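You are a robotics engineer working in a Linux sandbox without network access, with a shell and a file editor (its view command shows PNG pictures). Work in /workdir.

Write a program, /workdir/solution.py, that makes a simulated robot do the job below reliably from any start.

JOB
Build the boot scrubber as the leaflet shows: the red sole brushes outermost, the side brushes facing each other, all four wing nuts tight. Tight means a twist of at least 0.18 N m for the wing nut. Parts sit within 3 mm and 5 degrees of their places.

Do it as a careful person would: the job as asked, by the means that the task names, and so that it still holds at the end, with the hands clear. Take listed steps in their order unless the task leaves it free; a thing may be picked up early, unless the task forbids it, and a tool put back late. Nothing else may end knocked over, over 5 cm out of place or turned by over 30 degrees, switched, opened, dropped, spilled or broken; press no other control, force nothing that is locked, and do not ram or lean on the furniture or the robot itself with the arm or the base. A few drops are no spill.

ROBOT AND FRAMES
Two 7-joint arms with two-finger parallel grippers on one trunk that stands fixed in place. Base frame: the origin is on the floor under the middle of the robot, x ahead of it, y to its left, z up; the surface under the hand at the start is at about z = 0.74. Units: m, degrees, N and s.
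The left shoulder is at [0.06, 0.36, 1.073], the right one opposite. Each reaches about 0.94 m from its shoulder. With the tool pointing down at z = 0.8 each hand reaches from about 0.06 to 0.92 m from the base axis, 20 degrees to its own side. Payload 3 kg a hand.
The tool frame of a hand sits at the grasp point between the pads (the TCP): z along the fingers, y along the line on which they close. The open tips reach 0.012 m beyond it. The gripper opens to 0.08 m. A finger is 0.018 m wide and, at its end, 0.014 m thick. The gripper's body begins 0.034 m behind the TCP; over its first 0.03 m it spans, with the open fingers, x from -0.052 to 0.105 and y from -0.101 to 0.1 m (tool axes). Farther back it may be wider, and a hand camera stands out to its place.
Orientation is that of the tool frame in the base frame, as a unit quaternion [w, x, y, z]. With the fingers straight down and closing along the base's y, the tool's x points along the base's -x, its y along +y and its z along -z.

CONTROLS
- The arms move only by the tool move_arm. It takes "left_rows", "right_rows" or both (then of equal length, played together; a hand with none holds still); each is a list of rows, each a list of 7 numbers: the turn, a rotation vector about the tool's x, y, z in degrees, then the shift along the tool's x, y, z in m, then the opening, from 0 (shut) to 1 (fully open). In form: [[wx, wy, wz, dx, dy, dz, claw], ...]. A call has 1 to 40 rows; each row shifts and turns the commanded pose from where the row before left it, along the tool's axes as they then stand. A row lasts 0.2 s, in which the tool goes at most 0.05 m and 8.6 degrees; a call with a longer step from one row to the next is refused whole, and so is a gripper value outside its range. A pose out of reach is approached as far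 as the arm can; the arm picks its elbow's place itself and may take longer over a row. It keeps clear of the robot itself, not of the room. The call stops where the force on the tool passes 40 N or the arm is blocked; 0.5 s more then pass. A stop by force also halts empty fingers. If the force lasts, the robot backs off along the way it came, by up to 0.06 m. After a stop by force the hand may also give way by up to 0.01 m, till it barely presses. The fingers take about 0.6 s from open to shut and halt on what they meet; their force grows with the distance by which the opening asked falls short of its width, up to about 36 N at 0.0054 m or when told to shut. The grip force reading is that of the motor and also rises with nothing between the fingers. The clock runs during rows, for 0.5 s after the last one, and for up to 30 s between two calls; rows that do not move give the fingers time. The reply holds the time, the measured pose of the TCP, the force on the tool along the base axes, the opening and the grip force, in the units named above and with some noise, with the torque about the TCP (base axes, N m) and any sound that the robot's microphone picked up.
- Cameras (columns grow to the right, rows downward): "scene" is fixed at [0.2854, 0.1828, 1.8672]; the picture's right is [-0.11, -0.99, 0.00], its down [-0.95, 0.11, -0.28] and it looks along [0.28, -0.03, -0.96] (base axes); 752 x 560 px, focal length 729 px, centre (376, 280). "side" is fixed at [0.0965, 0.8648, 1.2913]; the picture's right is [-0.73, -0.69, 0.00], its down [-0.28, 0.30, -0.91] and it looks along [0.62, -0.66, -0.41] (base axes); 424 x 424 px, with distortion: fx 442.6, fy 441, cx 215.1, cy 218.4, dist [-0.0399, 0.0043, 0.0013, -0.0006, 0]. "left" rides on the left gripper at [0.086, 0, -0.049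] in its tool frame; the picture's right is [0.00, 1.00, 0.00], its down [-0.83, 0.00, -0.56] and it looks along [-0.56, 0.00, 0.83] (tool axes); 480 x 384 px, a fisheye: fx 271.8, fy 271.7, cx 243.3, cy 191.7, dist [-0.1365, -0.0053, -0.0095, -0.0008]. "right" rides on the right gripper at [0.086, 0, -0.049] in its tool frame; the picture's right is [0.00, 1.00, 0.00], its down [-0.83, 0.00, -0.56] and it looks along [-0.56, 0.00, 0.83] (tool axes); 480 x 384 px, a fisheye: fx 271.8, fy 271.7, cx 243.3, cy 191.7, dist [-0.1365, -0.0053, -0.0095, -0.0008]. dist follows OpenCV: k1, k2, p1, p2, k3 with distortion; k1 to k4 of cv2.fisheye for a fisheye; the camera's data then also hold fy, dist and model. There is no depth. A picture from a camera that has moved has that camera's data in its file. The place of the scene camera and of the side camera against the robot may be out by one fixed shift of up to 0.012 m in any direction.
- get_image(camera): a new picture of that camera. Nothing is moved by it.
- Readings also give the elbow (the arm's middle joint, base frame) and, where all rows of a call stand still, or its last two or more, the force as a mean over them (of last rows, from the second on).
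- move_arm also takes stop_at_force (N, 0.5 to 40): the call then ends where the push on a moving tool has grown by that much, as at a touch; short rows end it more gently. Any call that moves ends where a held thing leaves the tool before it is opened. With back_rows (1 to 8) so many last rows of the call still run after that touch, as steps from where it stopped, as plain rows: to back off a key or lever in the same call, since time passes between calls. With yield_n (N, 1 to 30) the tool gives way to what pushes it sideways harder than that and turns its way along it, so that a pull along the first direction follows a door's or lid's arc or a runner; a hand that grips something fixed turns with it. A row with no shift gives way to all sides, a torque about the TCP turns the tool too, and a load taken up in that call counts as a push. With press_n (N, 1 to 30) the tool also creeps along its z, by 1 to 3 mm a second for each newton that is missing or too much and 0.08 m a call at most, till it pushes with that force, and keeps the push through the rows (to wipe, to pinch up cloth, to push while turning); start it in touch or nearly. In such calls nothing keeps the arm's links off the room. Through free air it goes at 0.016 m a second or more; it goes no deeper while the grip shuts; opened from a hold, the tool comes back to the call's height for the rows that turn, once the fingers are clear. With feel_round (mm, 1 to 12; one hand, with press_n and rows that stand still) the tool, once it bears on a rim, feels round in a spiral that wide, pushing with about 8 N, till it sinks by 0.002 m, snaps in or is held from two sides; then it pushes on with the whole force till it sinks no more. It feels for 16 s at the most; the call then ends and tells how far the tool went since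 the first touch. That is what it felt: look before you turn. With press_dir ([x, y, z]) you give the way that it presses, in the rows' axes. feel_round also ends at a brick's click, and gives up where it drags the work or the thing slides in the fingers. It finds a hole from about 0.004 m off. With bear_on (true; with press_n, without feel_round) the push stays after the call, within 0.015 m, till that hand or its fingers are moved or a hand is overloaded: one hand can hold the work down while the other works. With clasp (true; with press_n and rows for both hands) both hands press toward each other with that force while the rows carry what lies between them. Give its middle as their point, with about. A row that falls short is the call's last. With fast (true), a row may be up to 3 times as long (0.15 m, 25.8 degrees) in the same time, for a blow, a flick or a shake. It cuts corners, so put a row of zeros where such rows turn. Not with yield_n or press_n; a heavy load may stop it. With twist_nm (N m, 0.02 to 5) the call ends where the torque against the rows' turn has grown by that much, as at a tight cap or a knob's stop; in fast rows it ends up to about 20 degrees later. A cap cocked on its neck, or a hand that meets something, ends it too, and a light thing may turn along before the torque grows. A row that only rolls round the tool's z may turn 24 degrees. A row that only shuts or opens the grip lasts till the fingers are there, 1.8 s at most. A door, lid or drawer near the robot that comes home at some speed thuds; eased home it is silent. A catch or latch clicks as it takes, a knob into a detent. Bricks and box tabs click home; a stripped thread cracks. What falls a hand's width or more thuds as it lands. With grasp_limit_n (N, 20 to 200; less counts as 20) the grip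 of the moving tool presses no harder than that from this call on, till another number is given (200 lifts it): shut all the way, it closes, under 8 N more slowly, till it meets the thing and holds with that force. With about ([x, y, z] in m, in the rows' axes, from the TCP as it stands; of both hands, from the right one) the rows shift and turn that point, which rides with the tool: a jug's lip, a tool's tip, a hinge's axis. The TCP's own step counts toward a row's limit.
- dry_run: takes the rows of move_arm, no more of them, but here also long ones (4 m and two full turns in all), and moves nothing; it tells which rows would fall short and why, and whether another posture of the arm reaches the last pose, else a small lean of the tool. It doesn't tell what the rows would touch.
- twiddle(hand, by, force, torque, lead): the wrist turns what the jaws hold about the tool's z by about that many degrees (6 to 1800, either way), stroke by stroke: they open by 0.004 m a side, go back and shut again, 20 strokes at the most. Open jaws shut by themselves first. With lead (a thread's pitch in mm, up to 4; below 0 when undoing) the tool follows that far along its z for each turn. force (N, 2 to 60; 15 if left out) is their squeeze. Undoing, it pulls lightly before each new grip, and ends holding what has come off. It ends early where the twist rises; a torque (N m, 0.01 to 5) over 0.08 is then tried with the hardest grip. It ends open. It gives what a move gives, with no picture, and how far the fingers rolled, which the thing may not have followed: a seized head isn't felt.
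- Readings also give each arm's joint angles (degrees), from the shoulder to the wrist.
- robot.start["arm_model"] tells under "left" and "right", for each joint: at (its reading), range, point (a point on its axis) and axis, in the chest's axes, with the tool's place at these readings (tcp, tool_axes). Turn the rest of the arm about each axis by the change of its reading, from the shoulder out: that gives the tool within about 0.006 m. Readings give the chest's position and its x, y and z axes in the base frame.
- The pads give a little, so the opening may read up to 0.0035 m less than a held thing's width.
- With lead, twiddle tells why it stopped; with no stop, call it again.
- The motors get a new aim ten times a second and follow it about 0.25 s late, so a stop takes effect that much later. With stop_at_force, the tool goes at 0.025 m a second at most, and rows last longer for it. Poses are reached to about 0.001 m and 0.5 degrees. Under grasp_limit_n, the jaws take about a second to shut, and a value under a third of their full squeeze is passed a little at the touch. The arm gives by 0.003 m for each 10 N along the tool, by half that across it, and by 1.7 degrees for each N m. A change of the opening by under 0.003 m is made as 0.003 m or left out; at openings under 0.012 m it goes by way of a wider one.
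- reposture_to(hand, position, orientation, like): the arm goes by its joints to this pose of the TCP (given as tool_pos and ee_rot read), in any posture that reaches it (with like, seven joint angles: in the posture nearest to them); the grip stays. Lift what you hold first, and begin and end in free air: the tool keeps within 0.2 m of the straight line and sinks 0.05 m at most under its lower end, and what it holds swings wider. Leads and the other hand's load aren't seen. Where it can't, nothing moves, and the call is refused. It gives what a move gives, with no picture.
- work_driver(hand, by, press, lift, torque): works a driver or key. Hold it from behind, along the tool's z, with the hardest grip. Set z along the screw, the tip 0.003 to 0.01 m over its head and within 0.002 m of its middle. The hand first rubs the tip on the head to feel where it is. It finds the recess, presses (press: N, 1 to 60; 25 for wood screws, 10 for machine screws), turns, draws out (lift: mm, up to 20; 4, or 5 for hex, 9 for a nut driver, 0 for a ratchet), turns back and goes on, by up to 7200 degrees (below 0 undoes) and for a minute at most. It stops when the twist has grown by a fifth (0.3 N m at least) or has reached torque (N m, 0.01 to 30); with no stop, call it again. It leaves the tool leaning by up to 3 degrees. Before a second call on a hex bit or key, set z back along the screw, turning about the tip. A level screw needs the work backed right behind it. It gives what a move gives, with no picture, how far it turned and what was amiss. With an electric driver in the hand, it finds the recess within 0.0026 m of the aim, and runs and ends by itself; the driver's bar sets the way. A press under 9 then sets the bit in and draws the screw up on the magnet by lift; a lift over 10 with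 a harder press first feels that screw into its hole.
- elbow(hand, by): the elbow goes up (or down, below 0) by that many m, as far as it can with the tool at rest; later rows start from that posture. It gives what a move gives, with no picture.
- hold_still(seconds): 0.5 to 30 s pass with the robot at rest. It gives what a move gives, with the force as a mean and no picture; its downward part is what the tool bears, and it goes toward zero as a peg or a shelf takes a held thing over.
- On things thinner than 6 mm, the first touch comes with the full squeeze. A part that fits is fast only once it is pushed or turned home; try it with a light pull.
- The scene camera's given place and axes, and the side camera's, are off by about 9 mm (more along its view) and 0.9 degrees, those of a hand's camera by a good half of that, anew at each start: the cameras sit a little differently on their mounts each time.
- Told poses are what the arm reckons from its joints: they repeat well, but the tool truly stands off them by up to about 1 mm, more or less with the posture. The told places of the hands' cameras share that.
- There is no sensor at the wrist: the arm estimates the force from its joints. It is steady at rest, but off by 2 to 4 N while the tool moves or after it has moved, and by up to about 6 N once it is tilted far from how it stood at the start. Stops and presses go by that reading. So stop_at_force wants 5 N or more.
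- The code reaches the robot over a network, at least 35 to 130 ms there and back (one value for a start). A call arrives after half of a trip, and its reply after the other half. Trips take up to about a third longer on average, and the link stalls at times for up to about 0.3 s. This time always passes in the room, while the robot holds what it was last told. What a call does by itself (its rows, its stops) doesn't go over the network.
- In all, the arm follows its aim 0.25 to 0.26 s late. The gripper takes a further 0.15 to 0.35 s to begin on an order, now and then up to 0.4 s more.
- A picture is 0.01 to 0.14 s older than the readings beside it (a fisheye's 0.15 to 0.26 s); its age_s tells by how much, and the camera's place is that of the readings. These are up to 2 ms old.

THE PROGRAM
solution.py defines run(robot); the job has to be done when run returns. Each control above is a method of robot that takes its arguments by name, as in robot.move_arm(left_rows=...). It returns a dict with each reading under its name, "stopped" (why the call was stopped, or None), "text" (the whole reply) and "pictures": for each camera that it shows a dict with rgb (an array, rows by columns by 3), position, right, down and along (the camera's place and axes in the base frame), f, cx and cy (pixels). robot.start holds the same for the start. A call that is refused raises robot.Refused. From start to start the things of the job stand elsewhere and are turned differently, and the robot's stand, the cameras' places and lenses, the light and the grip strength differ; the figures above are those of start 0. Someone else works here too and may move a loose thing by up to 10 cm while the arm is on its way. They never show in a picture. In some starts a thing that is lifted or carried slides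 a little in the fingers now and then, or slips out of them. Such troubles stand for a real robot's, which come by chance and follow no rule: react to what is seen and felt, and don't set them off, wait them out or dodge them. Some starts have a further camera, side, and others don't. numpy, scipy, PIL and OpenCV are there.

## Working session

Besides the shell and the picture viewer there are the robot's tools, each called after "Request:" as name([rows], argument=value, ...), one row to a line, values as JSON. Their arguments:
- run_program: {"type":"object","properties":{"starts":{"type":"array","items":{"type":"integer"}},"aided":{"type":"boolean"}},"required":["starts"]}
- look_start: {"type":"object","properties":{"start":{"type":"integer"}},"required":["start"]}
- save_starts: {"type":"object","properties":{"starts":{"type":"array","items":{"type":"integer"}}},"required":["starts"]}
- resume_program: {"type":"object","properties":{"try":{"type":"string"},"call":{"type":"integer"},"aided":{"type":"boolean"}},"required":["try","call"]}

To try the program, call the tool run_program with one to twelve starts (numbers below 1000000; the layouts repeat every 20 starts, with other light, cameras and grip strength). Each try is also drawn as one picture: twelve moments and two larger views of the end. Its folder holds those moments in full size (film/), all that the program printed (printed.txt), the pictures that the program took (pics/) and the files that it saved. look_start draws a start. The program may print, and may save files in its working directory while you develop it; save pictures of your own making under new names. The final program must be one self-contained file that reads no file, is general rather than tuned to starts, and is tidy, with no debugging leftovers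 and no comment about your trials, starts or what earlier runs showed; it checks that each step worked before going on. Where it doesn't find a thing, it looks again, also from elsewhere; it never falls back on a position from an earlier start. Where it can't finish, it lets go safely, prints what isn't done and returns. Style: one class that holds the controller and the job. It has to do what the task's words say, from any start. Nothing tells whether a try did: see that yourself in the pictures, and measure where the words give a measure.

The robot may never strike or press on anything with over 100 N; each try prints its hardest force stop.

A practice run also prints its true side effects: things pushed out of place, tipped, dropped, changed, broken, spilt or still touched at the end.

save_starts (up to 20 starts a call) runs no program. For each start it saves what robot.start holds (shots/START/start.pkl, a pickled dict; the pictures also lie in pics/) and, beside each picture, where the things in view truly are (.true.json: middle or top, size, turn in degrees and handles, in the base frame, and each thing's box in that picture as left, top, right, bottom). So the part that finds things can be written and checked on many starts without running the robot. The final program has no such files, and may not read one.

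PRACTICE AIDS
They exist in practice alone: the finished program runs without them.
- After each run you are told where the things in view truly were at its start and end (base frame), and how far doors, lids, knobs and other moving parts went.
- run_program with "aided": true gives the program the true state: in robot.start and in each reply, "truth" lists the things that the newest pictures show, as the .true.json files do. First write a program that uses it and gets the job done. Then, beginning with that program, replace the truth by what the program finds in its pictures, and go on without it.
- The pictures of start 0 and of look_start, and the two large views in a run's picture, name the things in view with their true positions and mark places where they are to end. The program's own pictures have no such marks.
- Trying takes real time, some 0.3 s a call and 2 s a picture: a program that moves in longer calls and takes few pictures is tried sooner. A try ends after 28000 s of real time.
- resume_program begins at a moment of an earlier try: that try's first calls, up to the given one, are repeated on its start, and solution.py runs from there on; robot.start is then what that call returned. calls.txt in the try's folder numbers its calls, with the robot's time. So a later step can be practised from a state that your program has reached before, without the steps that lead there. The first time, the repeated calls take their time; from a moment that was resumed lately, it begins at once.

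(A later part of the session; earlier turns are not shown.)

View /workdir/v/a.png

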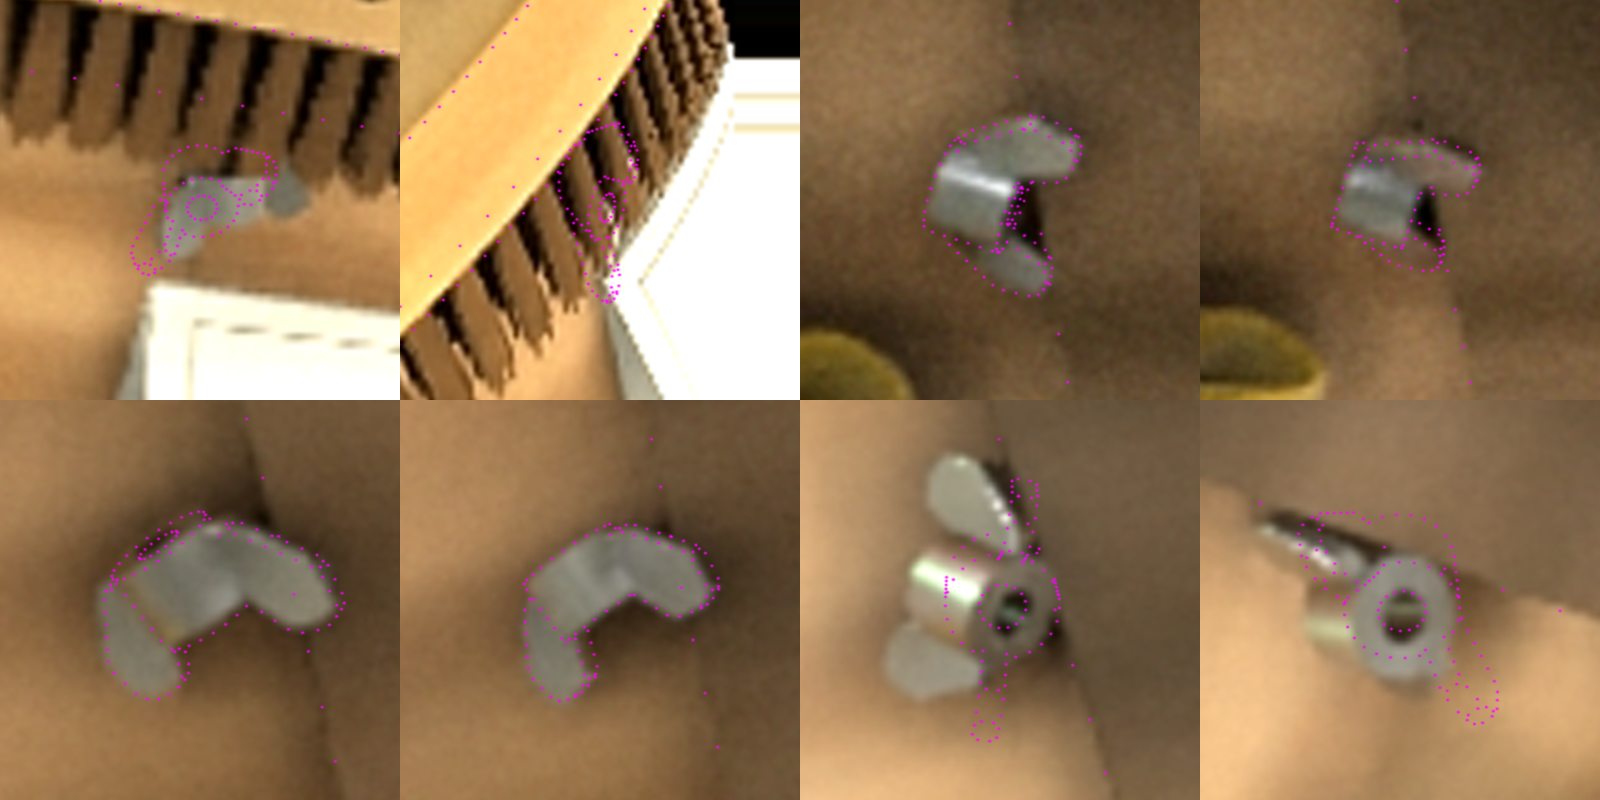

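Request:
run_program(starts=[1,3,4,5,6,7,8,16,17,19], aided=true)

```text
start 1: the program ran to its end; ended at 480 s after 206 calls; force stops 0; side effects: none; picture: runs/013_start1/film.png
truly, at the start (base frame, m): scrubber base middle [0.772, -0.095, 0.795], turned 169.0 degrees; stiff sole brush middle [0.785, 0.28, 0.765], turned -95.0 degrees; soft sole brush middle [0.552, 0.174, 0.761], turned 21.0 degrees; soft sole brush middle [0.839, 0.224, 0.765], turned 94.0 degrees; stiff sole brush middle [0.712, 0.237, 0.765], turned -90.0 degrees; clamp bar middle [0.634, -0.335, 0.754], turned 0.0 degrees; side brush middle [0.762, -0.335, 0.767], turned 0.0 degrees; clamp bar middle [0.69, -0.335, 0.754], turned 0.0 degrees; side brush middle [0.848, -0.335, 0.767], turned 0.0 degrees; spacer middle [0.576, 0.091, 0.751], turned -129.0 degrees; spacer middle [0.666, 0.082, 0.76], turned -110.0 degrees; spacer middle [0.808, 0.044, 0.749], turned -170.0 degrees; spacer middle [0.899, 0.17, 0.749], turned 84.0 degrees; wing nut middle [0.669, -0.516, 0.747], turned 110.0 degrees; wing nut middle [0.717, -0.47, 0.758], turned -90.0 degrees; wing nut middle [0.762, -0.468, 0.756], turned 110.0 degrees
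truly, at the end (base frame, m): scrubber base middle [0.772, -0.095, 0.795], turned 169.0 degrees; stiff sole brush middle [0.785, 0.28, 0.765], turned -95.0 degrees; soft sole brush middle [0.552, 0.174, 0.761], turned 21.0 degrees; soft sole brush middle [0.839, 0.224, 0.765], turned 94.0 degrees; stiff sole brush middle [0.712, 0.237, 0.765], turned -90.0 degrees; clamp bar middle [0.634, -0.335, 0.754], turned 0.0 degrees; side brush middle [0.762, -0.335, 0.767], turned 0.0 degrees; clamp bar middle [0.69, -0.335, 0.754], turned 0.0 degrees; side brush middle [0.848, -0.335, 0.767], turned 0.0 degrees; spacer middle [0.576, 0.091, 0.751], turned -129.0 degrees; spacer middle [0.666, 0.082, 0.76], turned -110.0 degrees; spacer middle [0.808, 0.044, 0.749], turned -170.0 degrees; spacer middle [0.899, 0.17, 0.749], turned 84.0 degrees; wing nut middle [0.669, -0.516, 0.747], turned 110.0 degrees; wing nut middle [0.717, -0.47, 0.758], turned -90.0 degrees; wing nut middle [0.762, -0.468, 0.756], turned 110.0 degrees

start 3: the program ran to its end; ended at 2059 s after 960 calls; force stops 0; side effects: none; picture: runs/013_start3/film.png
truly, at the start (base frame, m): scrubber base middle [0.681, 0.02, 0.795], turned -91.0 degrees; stiff sole brush middle [0.724, 0.344, 0.765], turned -89.0 degrees; soft sole brush middle [0.501, 0.259, 0.756], turned -96.0 degrees; soft sole brush middle [0.836, 0.354, 0.764], turned 46.0 degrees; stiff sole brush middle [0.658, 0.344, 0.765], turned -89.0 degrees; clamp bar middle [0.584, -0.235, 0.754], turned 0.0 degrees; side brush middle [0.697, -0.208, 0.767], turned -3.0 degrees; clamp bar middle [0.64, -0.235, 0.754], turned 0.0 degrees; side brush middle [0.798, -0.235, 0.767], turned 0.0 degrees; spacer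 middle [0.542, 0.27, 0.749], turned 94.0 degrees; spacer middle [0.747, 0.198, 0.76], turned 167.0 degrees; spacer middle [0.697, 0.179, 0.76], turned 58.0 degrees; spacer middle [0.812, 0.237, 0.76], turned 92.0 degrees; wing nut middle [0.601, -0.37, 0.758], turned -90.0 degrees; wing nut middle [0.654, -0.351, 0.756], turned -18.0 degrees; wing nut middle [0.735, -0.345, 0.756], turned -76.0 degrees
truly, at the end (base frame, m): scrubber base middle [0.645, 0.022, 0.795], turned -90.0 degrees; stiff sole brush middle [0.576, 0.023, 0.77], turned -90.0 degrees; soft sole brush middle [0.668, 0.022, 0.77], turned -90.0 degrees; soft sole brush middle [0.622, 0.022, 0.77], turned 90.0 degrees; stiff sole brush middle [0.714, 0.023, 0.77], turned -90.0 degrees; clamp bar middle [0.645, 0.107, 0.773], turned -90.0 degrees; side brush middle [0.646, 0.093, 0.818], turned -90.0 degrees; clamp bar middle [0.645, -0.062, 0.773], turned -90.0 degrees; side brush middle [0.645, -0.05, 0.818], turned 90.0 degrees; spacer middle [0.691, -0.063, 0.789], turned 48.0 degrees; spacer middle [0.691, 0.107, 0.789], turned 147.0 degrees; spacer middle [0.599, -0.064, 0.789], turned 84.0 degrees; spacer middle [0.6, 0.107, 0.789], turned 73.0 degrees; wing nut middle [0.599, 0.107, 0.845], turned -126.0 degrees; wing nut middle [0.599, -0.063, 0.845], turned 28.0 degrees; wing nut middle [0.691, 0.107, 0.845], turned -10.0 degrees

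start 4: the program ran to its end; ended at 1956 s after 785 calls; force stops 1, the hardest at 40 N; side effects: none; picture: runs/013_start4/film.png
truly, at the start (base frame, m): scrubber base middle [0.599, 0.111, 0.795], turned 167.0 degrees; stiff sole brush middle [0.676, 0.44, 0.765], turned -92.0 degrees; soft sole brush middle [0.479, 0.419, 0.762], turned 132.0 degrees; soft sole brush middle [0.721, 0.482, 0.765], turned 89.0 degrees; stiff sole brush middle [0.603, 0.491, 0.765], turned -85.0 degrees; clamp bar middle [0.534, -0.135, 0.754], turned 0.0 degrees; side brush middle [0.662, -0.135, 0.767], turned 0.0 degrees; clamp bar middle [0.59, -0.135, 0.754], turned 0.0 degrees; side brush middle [0.748, -0.135, 0.767], turned 0.0 degrees; spacer middle [0.517, 0.298, 0.76], turned -147.0 degrees; spacer middle [0.583, 0.319, 0.76], turned -127.0 degrees; spacer middle [0.664, 0.316, 0.76], turned -159.0 degrees; spacer middle [0.772, 0.476, 0.76], turned 156.0 degrees; wing nut middle [0.551, -0.27, 0.758], turned -90.0 degrees; wing nut middle [0.617, -0.27, 0.758], turned -90.0 degrees; wing nut middle [0.683, -0.27, 0.758], turned -90.0 degrees
truly, at the end (base frame, m): scrubber base middle [0.57, 0.115, 0.795], turned 167.0 degrees; stiff sole brush middle [0.554, 0.048, 0.77], turned 167.0 degrees; soft sole brush middle [0.565, 0.093, 0.77], turned 167.0 degrees; soft sole brush middle [0.576, 0.137, 0.77], turned 167.0 degrees; stiff sole brush middle [0.586, 0.182, 0.77], turned -13.0 degrees; clamp bar middle [0.487, 0.135, 0.773], turned -13.0 degrees; side brush middle [0.5, 0.132, 0.818], turned -13.0 degrees; clamp bar middle [0.653, 0.096, 0.773], turned -14.0 degrees; side brush middle [0.64, 0.099, 0.818], turned 167.0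 degrees; spacer middle [0.498, 0.18, 0.789], turned -151.0 degrees; spacer middle [0.663, 0.139, 0.789], turned -138.0 degrees; spacer middle [0.477, 0.09, 0.789], turned 168.0 degrees; spacer middle [0.642, 0.051, 0.789], turned 130.0 degrees; wing nut middle [0.476, 0.09, 0.845], turned -97.0 degrees; wing nut middle [0.642, 0.05, 0.845], turned -124.0 degrees; wing nut middle [0.498, 0.179, 0.845], turned -129.0 degrees

start 5: the program ran to its end; ended at 2508 s after 869 calls; force stops 0; side effects: none; picture: runs/013_start5/film.png
truly, at the start (base frame, m): scrubber base middle [0.63, -0.048, 0.795], turned -89.0 degrees; stiff sole brush middle [0.678, 0.287, 0.765], turned -90.0 degrees; soft sole brush middle [0.477, 0.284, 0.762], turned 166.0 degrees; soft sole brush middle [0.794, 0.32, 0.762], turned 106.0 degrees; stiff sole brush middle [0.612, 0.287, 0.765], turned -90.0 degrees; clamp bar middle [0.534, -0.285, 0.754], turned 0.0 degrees; side brush middle [0.662, -0.285, 0.767], turned 0.0 degrees; clamp bar middle [0.59, -0.285, 0.754], turned 0.0 degrees; side brush middle [0.748, -0.285, 0.767], turned 0.0 degrees; spacer middle [0.44, 0.224, 0.751], turned 89.0 degrees; spacer middle [0.604, 0.125, 0.76], turned -160.0 degrees; spacer middle [0.703, 0.096, 0.749], turned -9.0 degrees; spacer middle [0.523, 0.368, 0.76], turned -24.0 degrees; wing nut middle [0.724, -0.451, 0.756], turned -84.0 degrees; wing nut middle [0.588, -0.409, 0.756], turned 42.0 degrees; wing nut middle [0.671, -0.406, 0.756], turned 153.0 degrees
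truly, at the end (base frame, m): scrubber base middle [0.628, -0.051, 0.795], turned -88.0 degrees; stiff sole brush middle [0.696, -0.048, 0.77], turned -88.0 degrees; soft sole brush middle [0.605, -0.051, 0.77], turned 92.0 degrees; soft sole brush middle [0.651, -0.05, 0.77], turned 92.0 degrees; stiff sole brush middle [0.559, -0.052, 0.77], turned -88.0 degrees; clamp bar middle [0.624, 0.034, 0.773], turned -88.0 degrees; side brush middle [0.626, 0.021, 0.818], turned -88.0 degrees; clamp bar middle [0.631, -0.136, 0.773], turned -88.0 degrees; side brush middle [0.631, -0.123, 0.818], turned 92.0 degrees; spacer middle [0.671, 0.035, 0.789], turned 80.0 degrees; spacer middle [0.585, -0.137, 0.789], turned 132.0 degrees; spacer middle [0.677, -0.134, 0.789], turned -77.0 degrees; spacer middle [0.579, 0.032, 0.789], turned -45.0 degrees; wing nut middle [0.676, -0.134, 0.845], turned -39.0 degrees; wing nut middle [0.579, 0.033, 0.845], turned 150.0 degrees; wing nut middle [0.671, 0.036, 0.845], turned 12.0 degrees

start 6: the program ran to its end; ended at 901 s after 426 calls; force stops 0; side effects: none; picture: runs/013_start6/film.png
truly, at the start (base frame, m): scrubber base middle [0.684, 0.061, 0.795], turned -89.0 degrees; stiff sole brush middle [0.73, 0.39, 0.765], turned -89.0 degrees; soft sole brush middle [0.558, 0.365, 0.764], turned -51.0 degrees; soft sole brush middle [0.839, 0.435, 0.764], turned -118.0 degrees; stiff sole brush middle [0.664, 0.389, 0.765], turned -89.0 degrees; clamp bar middle [0.58, -0.179, 0.754], turned 1.0 degrees; side brush middle [0.708, -0.178, 0.767], turned 1.0 degrees; clamp bar middle [0.636, -0.179, 0.754], turned 1.0 degrees; side brush middle [0.794, -0.176, 0.767], turned 1.0 degrees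; spacer middle [0.545, 0.251, 0.749], turned -82.0 degrees; spacer middle [0.715, 0.263, 0.76], turned 130.0 degrees; spacer middle [0.741, 0.193, 0.749], turned 6.0 degrees; spacer middle [0.854, 0.251, 0.749], turned -89.0 degrees; wing nut middle [0.834, -0.303, 0.756], turned 26.0 degrees; wing nut middle [0.671, -0.299, 0.756], turned -153.0 degrees; wing nut middle [0.738, -0.293, 0.756], turned 5.0 degrees
truly, at the end (base frame, m): scrubber base middle [0.62, 0.055, 0.795], turned -89.0 degrees; stiff sole brush middle [0.689, 0.057, 0.77], turned -89.0 degrees; soft sole brush middle [0.597, 0.055, 0.77], turned -89.0 degrees; soft sole brush middle [0.644, 0.056, 0.77], turned -89.0 degrees; stiff sole brush middle [0.551, 0.054, 0.77], turned -89.0 degrees; clamp bar middle [0.618, 0.141, 0.773], turned -89.0 degrees; side brush middle [0.708, -0.178, 0.767], turned 1.0 degrees; clamp bar middle [0.619, 0.141, 0.783], turned -89.0 degrees; side brush middle [0.794, -0.176, 0.767], turned 1.0 degrees; spacer middle [0.545, 0.251, 0.749], turned -82.0 degrees; spacer middle [0.715, 0.263, 0.76], turned 130.0 degrees; spacer middle [0.741, 0.193, 0.749], turned 6.0 degrees; spacer middle [0.854, 0.251, 0.749], turned -89.0 degrees; wing nut middle [0.834, -0.303, 0.756], turned 26.0 degrees; wing nut middle [0.671, -0.299, 0.756], turned -153.0 degrees; wing nut middle [0.738, -0.293, 0.756], turned 5.0 degrees

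start 7: the program ran to its end; ended at 2062 s after 832 calls; force stops 0; side effects: none; picture: runs/013_start7/film.png
truly, at the start (base frame, m): scrubber base middle [0.627, 0.019, 0.795], turned -92.0 degrees; stiff sole brush middle [0.678, 0.337, 0.765], turned -90.0 degrees; soft sole brush middle [0.497, 0.361, 0.763], turned -60.0 degrees; soft sole brush middle [0.758, 0.349, 0.765], turned -81.0 degrees; stiff sole brush middle [0.612, 0.337, 0.765], turned -90.0 degrees; clamp bar middle [0.534, -0.236, 0.754], turned 1.0 degrees; side brush middle [0.662, -0.235, 0.767], turned 1.0 degrees; clamp bar middle [0.607, -0.241, 0.754], turned -1.0 degrees; side brush middle [0.748, -0.234, 0.767], turned 1.0 degrees; spacer middle [0.429, 0.191, 0.751], turned 29.0 degrees; spacer middle [0.612, 0.197, 0.76], turned -90.0 degrees; spacer middle [0.562, 0.224, 0.76], turned 63.0 degrees; spacer middle [0.744, 0.197, 0.76], turned -90.0 degrees; wing nut middle [0.553, -0.371, 0.758], turned -89.0 degrees; wing nut middle [0.632, -0.362, 0.756], turned -96.0 degrees; wing nut middle [0.596, -0.374, 0.756], turned -97.0 degrees
truly, at the end (base frame, m): scrubber base middle [0.627, 0.019, 0.795], turned -91.0 degrees; stiff sole brush middle [0.695, 0.018, 0.77], turned -91.0 degrees; soft sole brush middle [0.65, 0.019, 0.77], turned -91.0 degrees; soft sole brush middle [0.604, 0.02, 0.77], turned -91.0 degrees; stiff sole brush middle [0.558, 0.021, 0.77], turned -91.0 degrees; clamp bar middle [0.629, 0.104, 0.773], turned -91.0 degrees; side brush middle [0.625, -0.053, 0.818], turned 89.0 degrees; clamp bar middle [0.625, -0.065, 0.773], turned -91.0 degrees; side brush middle [0.628, 0.09, 0.818], turned -91.0 degrees; spacer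 middle [0.674, 0.103, 0.789], turned 15.0 degrees; spacer middle [0.671, -0.067, 0.789], turned -127.0 degrees; spacer middle [0.579, -0.065, 0.789], turned 50.0 degrees; spacer middle [0.583, 0.104, 0.788], turned -105.0 degrees; wing nut middle [0.583, 0.105, 0.845], turned 115.0 degrees; wing nut middle [0.675, 0.103, 0.845], turned -178.0 degrees; wing nut middle [0.579, -0.065, 0.845], turned -42.0 degrees

start 8: the program ran to its end; ended at 1697 s after 764 calls; force stops 0; side effects: none; picture: runs/013_start8/film.png
truly, at the start (base frame, m): scrubber base middle [0.675, -0.035, 0.795], turned -90.0 degrees; stiff sole brush middle [0.737, 0.343, 0.765], turned 93.0 degrees; soft sole brush middle [0.516, 0.165, 0.753], turned -89.0 degrees; soft sole brush middle [0.827, 0.348, 0.765], turned 110.0 degrees; stiff sole brush middle [0.662, 0.287, 0.765], turned -90.0 degrees; clamp bar middle [0.584, -0.285, 0.754], turned 0.0 degrees; side brush middle [0.712, -0.285, 0.767], turned 0.0 degrees; clamp bar middle [0.64, -0.285, 0.754], turned 0.0 degrees; side brush middle [0.851, -0.317, 0.766], turned -112.0 degrees; spacer middle [0.491, 0.142, 0.751], turned 90.0 degrees; spacer middle [0.629, 0.159, 0.76], turned -180.0 degrees; spacer middle [0.664, 0.106, 0.751], turned -123.0 degrees; spacer middle [0.827, 0.216, 0.76], turned -49.0 degrees; wing nut middle [0.854, -0.45, 0.747], turned 8.0 degrees; wing nut middle [0.667, -0.42, 0.758], turned -90.0 degrees; wing nut middle [0.709, -0.419, 0.756], turned -65.0 degrees
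truly, at the end (base frame, m): scrubber base middle [0.622, -0.051, 0.795], turned -89.0 degrees; stiff sole brush middle [0.69, -0.049, 0.77], turned 91.0 degrees; soft sole brush middle [0.644, -0.051, 0.77], turned -89.0 degrees; soft sole brush middle [0.599, -0.052, 0.77], turned 91.0 degrees; stiff sole brush middle [0.552, -0.053, 0.77], turned -89.0 degrees; clamp bar middle [0.619, 0.034, 0.773], turned -89.0 degrees; side brush middle [0.62, 0.02, 0.818], turned -89.0 degrees; clamp bar middle [0.623, -0.136, 0.773], turned -89.0 degrees; side brush middle [0.622, -0.123, 0.818], turned 91.0 degrees; spacer middle [0.574, 0.033, 0.789], turned 85.0 degrees; spacer middle [0.665, 0.035, 0.789], turned 168.0 degrees; spacer middle [0.577, -0.137, 0.789], turned -153.0 degrees; spacer middle [0.669, -0.135, 0.789], turned -83.0 degrees; wing nut middle [0.429, -0.238, 0.747], turned -139.0 degrees; wing nut middle [0.666, 0.035, 0.845], turned -58.0 degrees; wing nut middle [0.577, -0.137, 0.845], turned -117.0 degrees

start 16: the program ran to its end; ended at 2125 s after 980 calls; force stops 0; side effects: none; picture: runs/013_start16/film.png
truly, at the start (base frame, m): scrubber base middle [0.619, -0.081, 0.795], turned -84.0 degrees; stiff sole brush middle [0.678, 0.237, 0.765], turned -90.0 degrees; soft sole brush middle [0.446, 0.216, 0.761], turned 7.0 degrees; soft sole brush middle [0.792, 0.279, 0.763], turned -58.0 degrees; stiff sole brush middle [0.612, 0.237, 0.765], turned -90.0 degrees; clamp bar middle [0.534, -0.335, 0.754], turned 0.0 degrees; side brush middle [0.662, -0.335, 0.767], turned 0.0 degrees; clamp bar middle [0.59, -0.335, 0.754], turned 0.0 degrees; side brush middle [0.748, -0.335, 0.767], turned 0.0 degrees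; spacer middle [0.448, 0.275, 0.751], turned -152.0 degrees; spacer middle [0.645, 0.099, 0.76], turned -48.0 degrees; spacer middle [0.703, 0.105, 0.76], turned 129.0 degrees; spacer middle [0.758, 0.075, 0.76], turned 115.0 degrees; wing nut middle [0.556, -0.515, 0.748], turned -31.0 degrees; wing nut middle [0.629, -0.461, 0.756], turned -88.0 degrees; wing nut middle [0.683, -0.47, 0.758], turned -90.0 degrees
truly, at the end (base frame, m): scrubber base middle [0.594, -0.082, 0.795], turned -83.0 degrees; stiff sole brush middle [0.663, -0.073, 0.77], turned -83.0 degrees; soft sole brush middle [0.571, -0.084, 0.77], turned -83.0 degrees; soft sole brush middle [0.617, -0.08, 0.77], turned -83.0 degrees; stiff sole brush middle [0.526, -0.09, 0.77], turned -83.0 degrees; clamp bar middle [0.584, 0.002, 0.773], turned -83.0 degrees; side brush middle [0.587, -0.011, 0.818], turned -83.0 degrees; clamp bar middle [0.605, -0.166, 0.773], turned -83.0 degrees; side brush middle [0.603, -0.153, 0.818], turned 97.0 degrees; spacer middle [0.65, -0.161, 0.789], turned 152.0 degrees; spacer middle [0.559, -0.171, 0.789], turned -85.0 degrees; spacer middle [0.63, 0.008, 0.789], turned 115.0 degrees; spacer middle [0.539, -0.004, 0.789], turned 110.0 degrees; wing nut middle [0.65, -0.161, 0.845], turned -2.0 degrees; wing nut middle [0.559, -0.172, 0.845], turned -165.0 degrees; wing nut middle [0.539, -0.003, 0.845], turned -43.0 degrees

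start 17: the program ran to its end; ended at 1672 s after 838 calls; force stops 0; side effects: none; picture: runs/013_start17/film.png
truly, at the start (base frame, m): scrubber base middle [0.625, -0.035, 0.795], turned -90.0 degrees; stiff sole brush middle [0.673, 0.271, 0.765], turned -89.0 degrees; soft sole brush middle [0.471, 0.255, 0.762], turned 45.0 degrees; soft sole brush middle [0.739, 0.272, 0.765], turned -89.0 degrees; stiff sole brush middle [0.585, 0.327, 0.765], turned -89.0 degrees; clamp bar middle [0.534, -0.285, 0.754], turned 0.0 degrees; side brush middle [0.662, -0.285, 0.767], turned 0.0 degrees; clamp bar middle [0.59, -0.285, 0.754], turned 0.0 degrees; side brush middle [0.734, -0.284, 0.767], turned -3.0 degrees; spacer middle [0.556, 0.153, 0.76], turned 173.0 degrees; spacer middle [0.685, 0.106, 0.76], turned 111.0 degrees; spacer middle [0.6, 0.126, 0.76], turned -63.0 degrees; spacer middle [0.795, 0.266, 0.749], turned -81.0 degrees; wing nut middle [0.584, -0.445, 0.756], turned 144.0 degrees; wing nut middle [0.634, -0.423, 0.756], turned 157.0 degrees; wing nut middle [0.69, -0.405, 0.756], turned 110.0 degrees
truly, at the end (base frame, m): scrubber base middle [0.623, -0.034, 0.795], turned -89.0 degrees; stiff sole brush middle [0.554, -0.034, 0.77], turned -89.0 degrees; soft sole brush middle [0.6, -0.034, 0.77], turned 91.0 degrees; soft sole brush middle [0.645, -0.033, 0.77], turned -89.0 degrees; stiff sole brush middle [0.692, -0.033, 0.77], turned -89.0 degrees; clamp bar middle [0.623, -0.118, 0.773], turned -89.0 degrees; side brush middle [0.623, -0.105, 0.818], turned 91.0 degrees; clamp bar middle [0.622, 0.052, 0.773], turned 91.0 degrees; side brush middle [0.622, 0.037, 0.818], turned -89.0 degrees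; spacer middle [0.576, 0.051, 0.789], turned 173.0 degrees; spacer middle [0.578, -0.119, 0.789], turned 141.0 degrees; spacer middle [0.669, 0.052, 0.789], turned -28.0 degrees; spacer middle [0.669, -0.118, 0.789], turned -104.0 degrees; wing nut middle [0.409, -0.242, 0.749], turned 120.0 degrees; wing nut middle [0.634, -0.423, 0.756], turned 157.0 degrees; wing nut middle [0.69, -0.405, 0.756], turned 110.0 degrees

start 19: the program ran to its end; ended at 1969 s after 894 calls; force stops 1, the hardest at 40 N; side effects: none; picture: runs/013_start19/film.png
truly, at the start (base frame, m): scrubber base middle [0.671, -0.051, 0.795], turned -91.0 degrees; stiff sole brush middle [0.728, 0.287, 0.765], turned -90.0 degrees; soft sole brush middle [0.494, 0.187, 0.756], turned -91.0 degrees; soft sole brush middle [0.793, 0.332, 0.765], turned 78.0 degrees; stiff sole brush middle [0.662, 0.287, 0.765], turned -90.0 degrees; clamp bar middle [0.584, -0.285, 0.754], turned 0.0 degrees; side brush middle [0.712, -0.285, 0.767], turned 0.0 degrees; clamp bar middle [0.64, -0.285, 0.754], turned 0.0 degrees; side brush middle [0.798, -0.285, 0.767], turned 0.0 degrees; spacer middle [0.612, 0.281, 0.76], turned -67.0 degrees; spacer middle [0.63, 0.156, 0.76], turned 59.0 degrees; spacer middle [0.65, 0.096, 0.749], turned 3.0 degrees; spacer middle [0.794, 0.147, 0.76], turned -90.0 degrees; wing nut middle [0.601, -0.42, 0.758], turned -90.0 degrees; wing nut middle [0.638, -0.409, 0.756], turned 37.0 degrees; wing nut middle [0.76, -0.409, 0.756], turned -137.0 degrees
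truly, at the end (base frame, m): scrubber base middle [0.619, -0.048, 0.795], turned -90.0 degrees; stiff sole brush middle [0.688, -0.048, 0.77], turned -90.0 degrees; soft sole brush middle [0.596, -0.048, 0.77], turned -90.0 degrees; soft sole brush middle [0.642, -0.048, 0.77], turned 90.0 degrees; stiff sole brush middle [0.55, -0.048, 0.77], turned -90.0 degrees; clamp bar middle [0.619, 0.036, 0.773], turned -90.0 degrees; side brush middle [0.62, 0.024, 0.818], turned -90.0 degrees; clamp bar middle [0.619, -0.133, 0.773], turned -90.0 degrees; side brush middle [0.62, -0.12, 0.818], turned 90.0 degrees; spacer middle [0.573, 0.037, 0.789], turned -83.0 degrees; spacer middle [0.665, 0.036, 0.789], turned 48.0 degrees; spacer middle [0.665, -0.134, 0.789], turned 21.0 degrees; spacer middle [0.573, -0.132, 0.789], turned -101.0 degrees; wing nut middle [0.574, 0.037, 0.845], turned -117.0 degrees; wing nut middle [0.573, -0.133, 0.845], turned 160.0 degrees; wing nut middle [0.666, 0.037, 0.845], turned -77.0 degrees
```

```bash
cd /workdir; ls; wc -l src/*.py tools/*.py; for s in 1; do echo "== $s"; cat runs/013_start$s/out.txt | cut -c1-220 | head -80; done
```

```text
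pics
runs
shots
solution.py
src
start0
tools
v
   187 src/a_geom.py
   102 src/b_models.py
   173 src/c_vision.py
   130 src/d_find.py
   255 src/e_map.py
   123 src/f_grips.py
   337 src/k_motion.py
   439 src/m_job.py
    57 tools/ba.py
    45 tools/calfit.py
    52 tools/calfit2.py
    16 tools/cam0.py
    21 tools/close20.py
    35 tools/ctl0.py
    98 tools/dev.py
    30 tools/dev_old.py
     8 tools/ed.py
   123 tools/exp10.py
    15 tools/find20.py
    46 tools/harness.py
    61 tools/mock.py
    54 tools/partfit.py
    26 tools/rec.py
    22 tools/reinspect.py
    48 tools/shapefit.py
    27 tools/t1.py
    12 tools/t10.py
    22 tools/t2.py
    15 tools/t3.py
    22 tools/t4.py
     9 tools/t5.py
    20 tools/t6.py
    12 tools/t7.py
    11 tools/t8.py
    13 tools/t9.py
     7 tools/tr.py
  2673 total
== 1
52 c32 p14 survey ba52 le75 wi59 sq68 re55 re58 ye63 ye57 cl83 cl79 si65 si62 sp68 sp62 wi60 sp55 wi53 wi61 wi61 sp63 cpu 21
52 c32 p14 fetch [-200.   -0.    0.][0. 0. 0.]
86 c38 p16 base left [-0.   0.4  0. ][-0.  -0.   0.1] 0.634
Could not fit a yellow sole brush: the left arm fell short of its aim (out of reach).
113 c56 p24 survey ba67 le75 wi59 sq69 re62 re60 ye62 ye58 cl83 cl82 si64 si64 wi62 sp65 sp63 wi56 sp59 wi61 wi50 sp65 cpu 39
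113 c56 p24 fetch [-200.   -0.    0.][0. 0. 0.]
141 c61 p26 base left [-0.5 -0.3 -0. ][-0.  -0.  -0.2] 0.62
Could not fit a yellow sole brush: the left arm fell short of its aim (out of reach).
167 c79 p34 survey ba68 le66 sq58 sq67 re61 re60 ye61 ye56 cl72 cl80 si62 si58 sp70 sp48 wi60 wi61 wi58 wi47 wi34 sp55 cpu 58
167 c79 p34 fetch [-200.   -0.    0.][0. 0. 0.]
195 c84 p36 base left [-1.7 -1.   0. ][-0.   0.   0.1] 0.593
Could not fit a yellow sole brush: the left arm fell short of its aim (out of reach).
221 c102 p44 survey ba68 le75 wi59 sq66 re62 re59 ye64 ye57 cl82 cl78 si64 si63 sp65 sp61 wi61 wi58 wi51 sp57 wi59 sp61 cpu 77
221 c102 p44 fetch [-200.   -0.    0.][0. 0. 0.]
250 c108 p46 base left [-1.  -0.9 -0. ][-0.   0.  -0.1] 0.628
Could not fit a yellow sole brush: the left arm fell short of its aim (out of reach).
278 c126 p54 survey ba67 le76 wi59 sq69 re61 re56 ye65 ye57 cl83 cl81 si65 si64 sp65 sp66 wi57 wi63 wi63 sp60 wi52 sp65 cpu 95
278 c126 p54 fetch [-200.   -0.    0.][0. 0. 0.]
306 c131 p56 base left [-0.7 -0.5 -0. ][-0.   0.  -0.3] 0.638
Could not fit a yellow sole brush: the left arm fell short of its aim (out of reach).
332 c149 p64 survey ba68 le65 wi58 sq66 re61 re61 ye60 ye56 cl80 cl73 si63 si58 sp69 sp60 wi59 wi63 wi58 sp56 sp37 wi43 cpu 113
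332 c149 p64 fetch [-200.   -0.    0.][0. 0. 0.]
361 c155 p66 base left [-1.1 -0.2 -0. ][-0.   0.  -0.1] 0.652
Could not fit a yellow sole brush: the left arm fell short of its aim (out of reach).
386 c173 p74 survey ba69 le75 wi57 sq67 re59 re56 ye63 ye54 cl81 cl78 si63 si62 sp65 wi59 sp61 wi63 wi60 wi53 sp55 sp59 cpu 133
386 c173 p74 fetch [-200.   -0.    0.][0. 0. 0.]
416 c178 p76 base left [-1.  -0.9 -0. ][-0.   0.  -0.1] 0.62
Could not fit a yellow sole brush: the left arm fell short of its aim (out of reach).
444 c197 p84 survey ba64 le72 wi59 sq69 re61 re60 ye62 ye58 cl84 cl82 si52 si62 sp58 sp61 wi58 wi62 sp58 wi62 wi53 sp64 cpu 150
444 c197 p84 fetch [-200.   -0.    0.][0. 0. 0.]
472 c203 p86 base left [-1.  -0.8 -0. ][-0.  -0.  -0.1] 0.645
Could not fit a yellow sole brush: the left arm fell short of its aim (out of reach).
Not done: fit a yellow sole brush, fit a yellow sole brush, fit a red sole brush, fit a red sole brush, fit a clamp bar, fit a clamp bar, fit a spacer, fit a spacer, fit a spacer, fit a spacer, fit a side brush, fit a si
real 708 s, cpu 151 s, calls 206, pics 86
```

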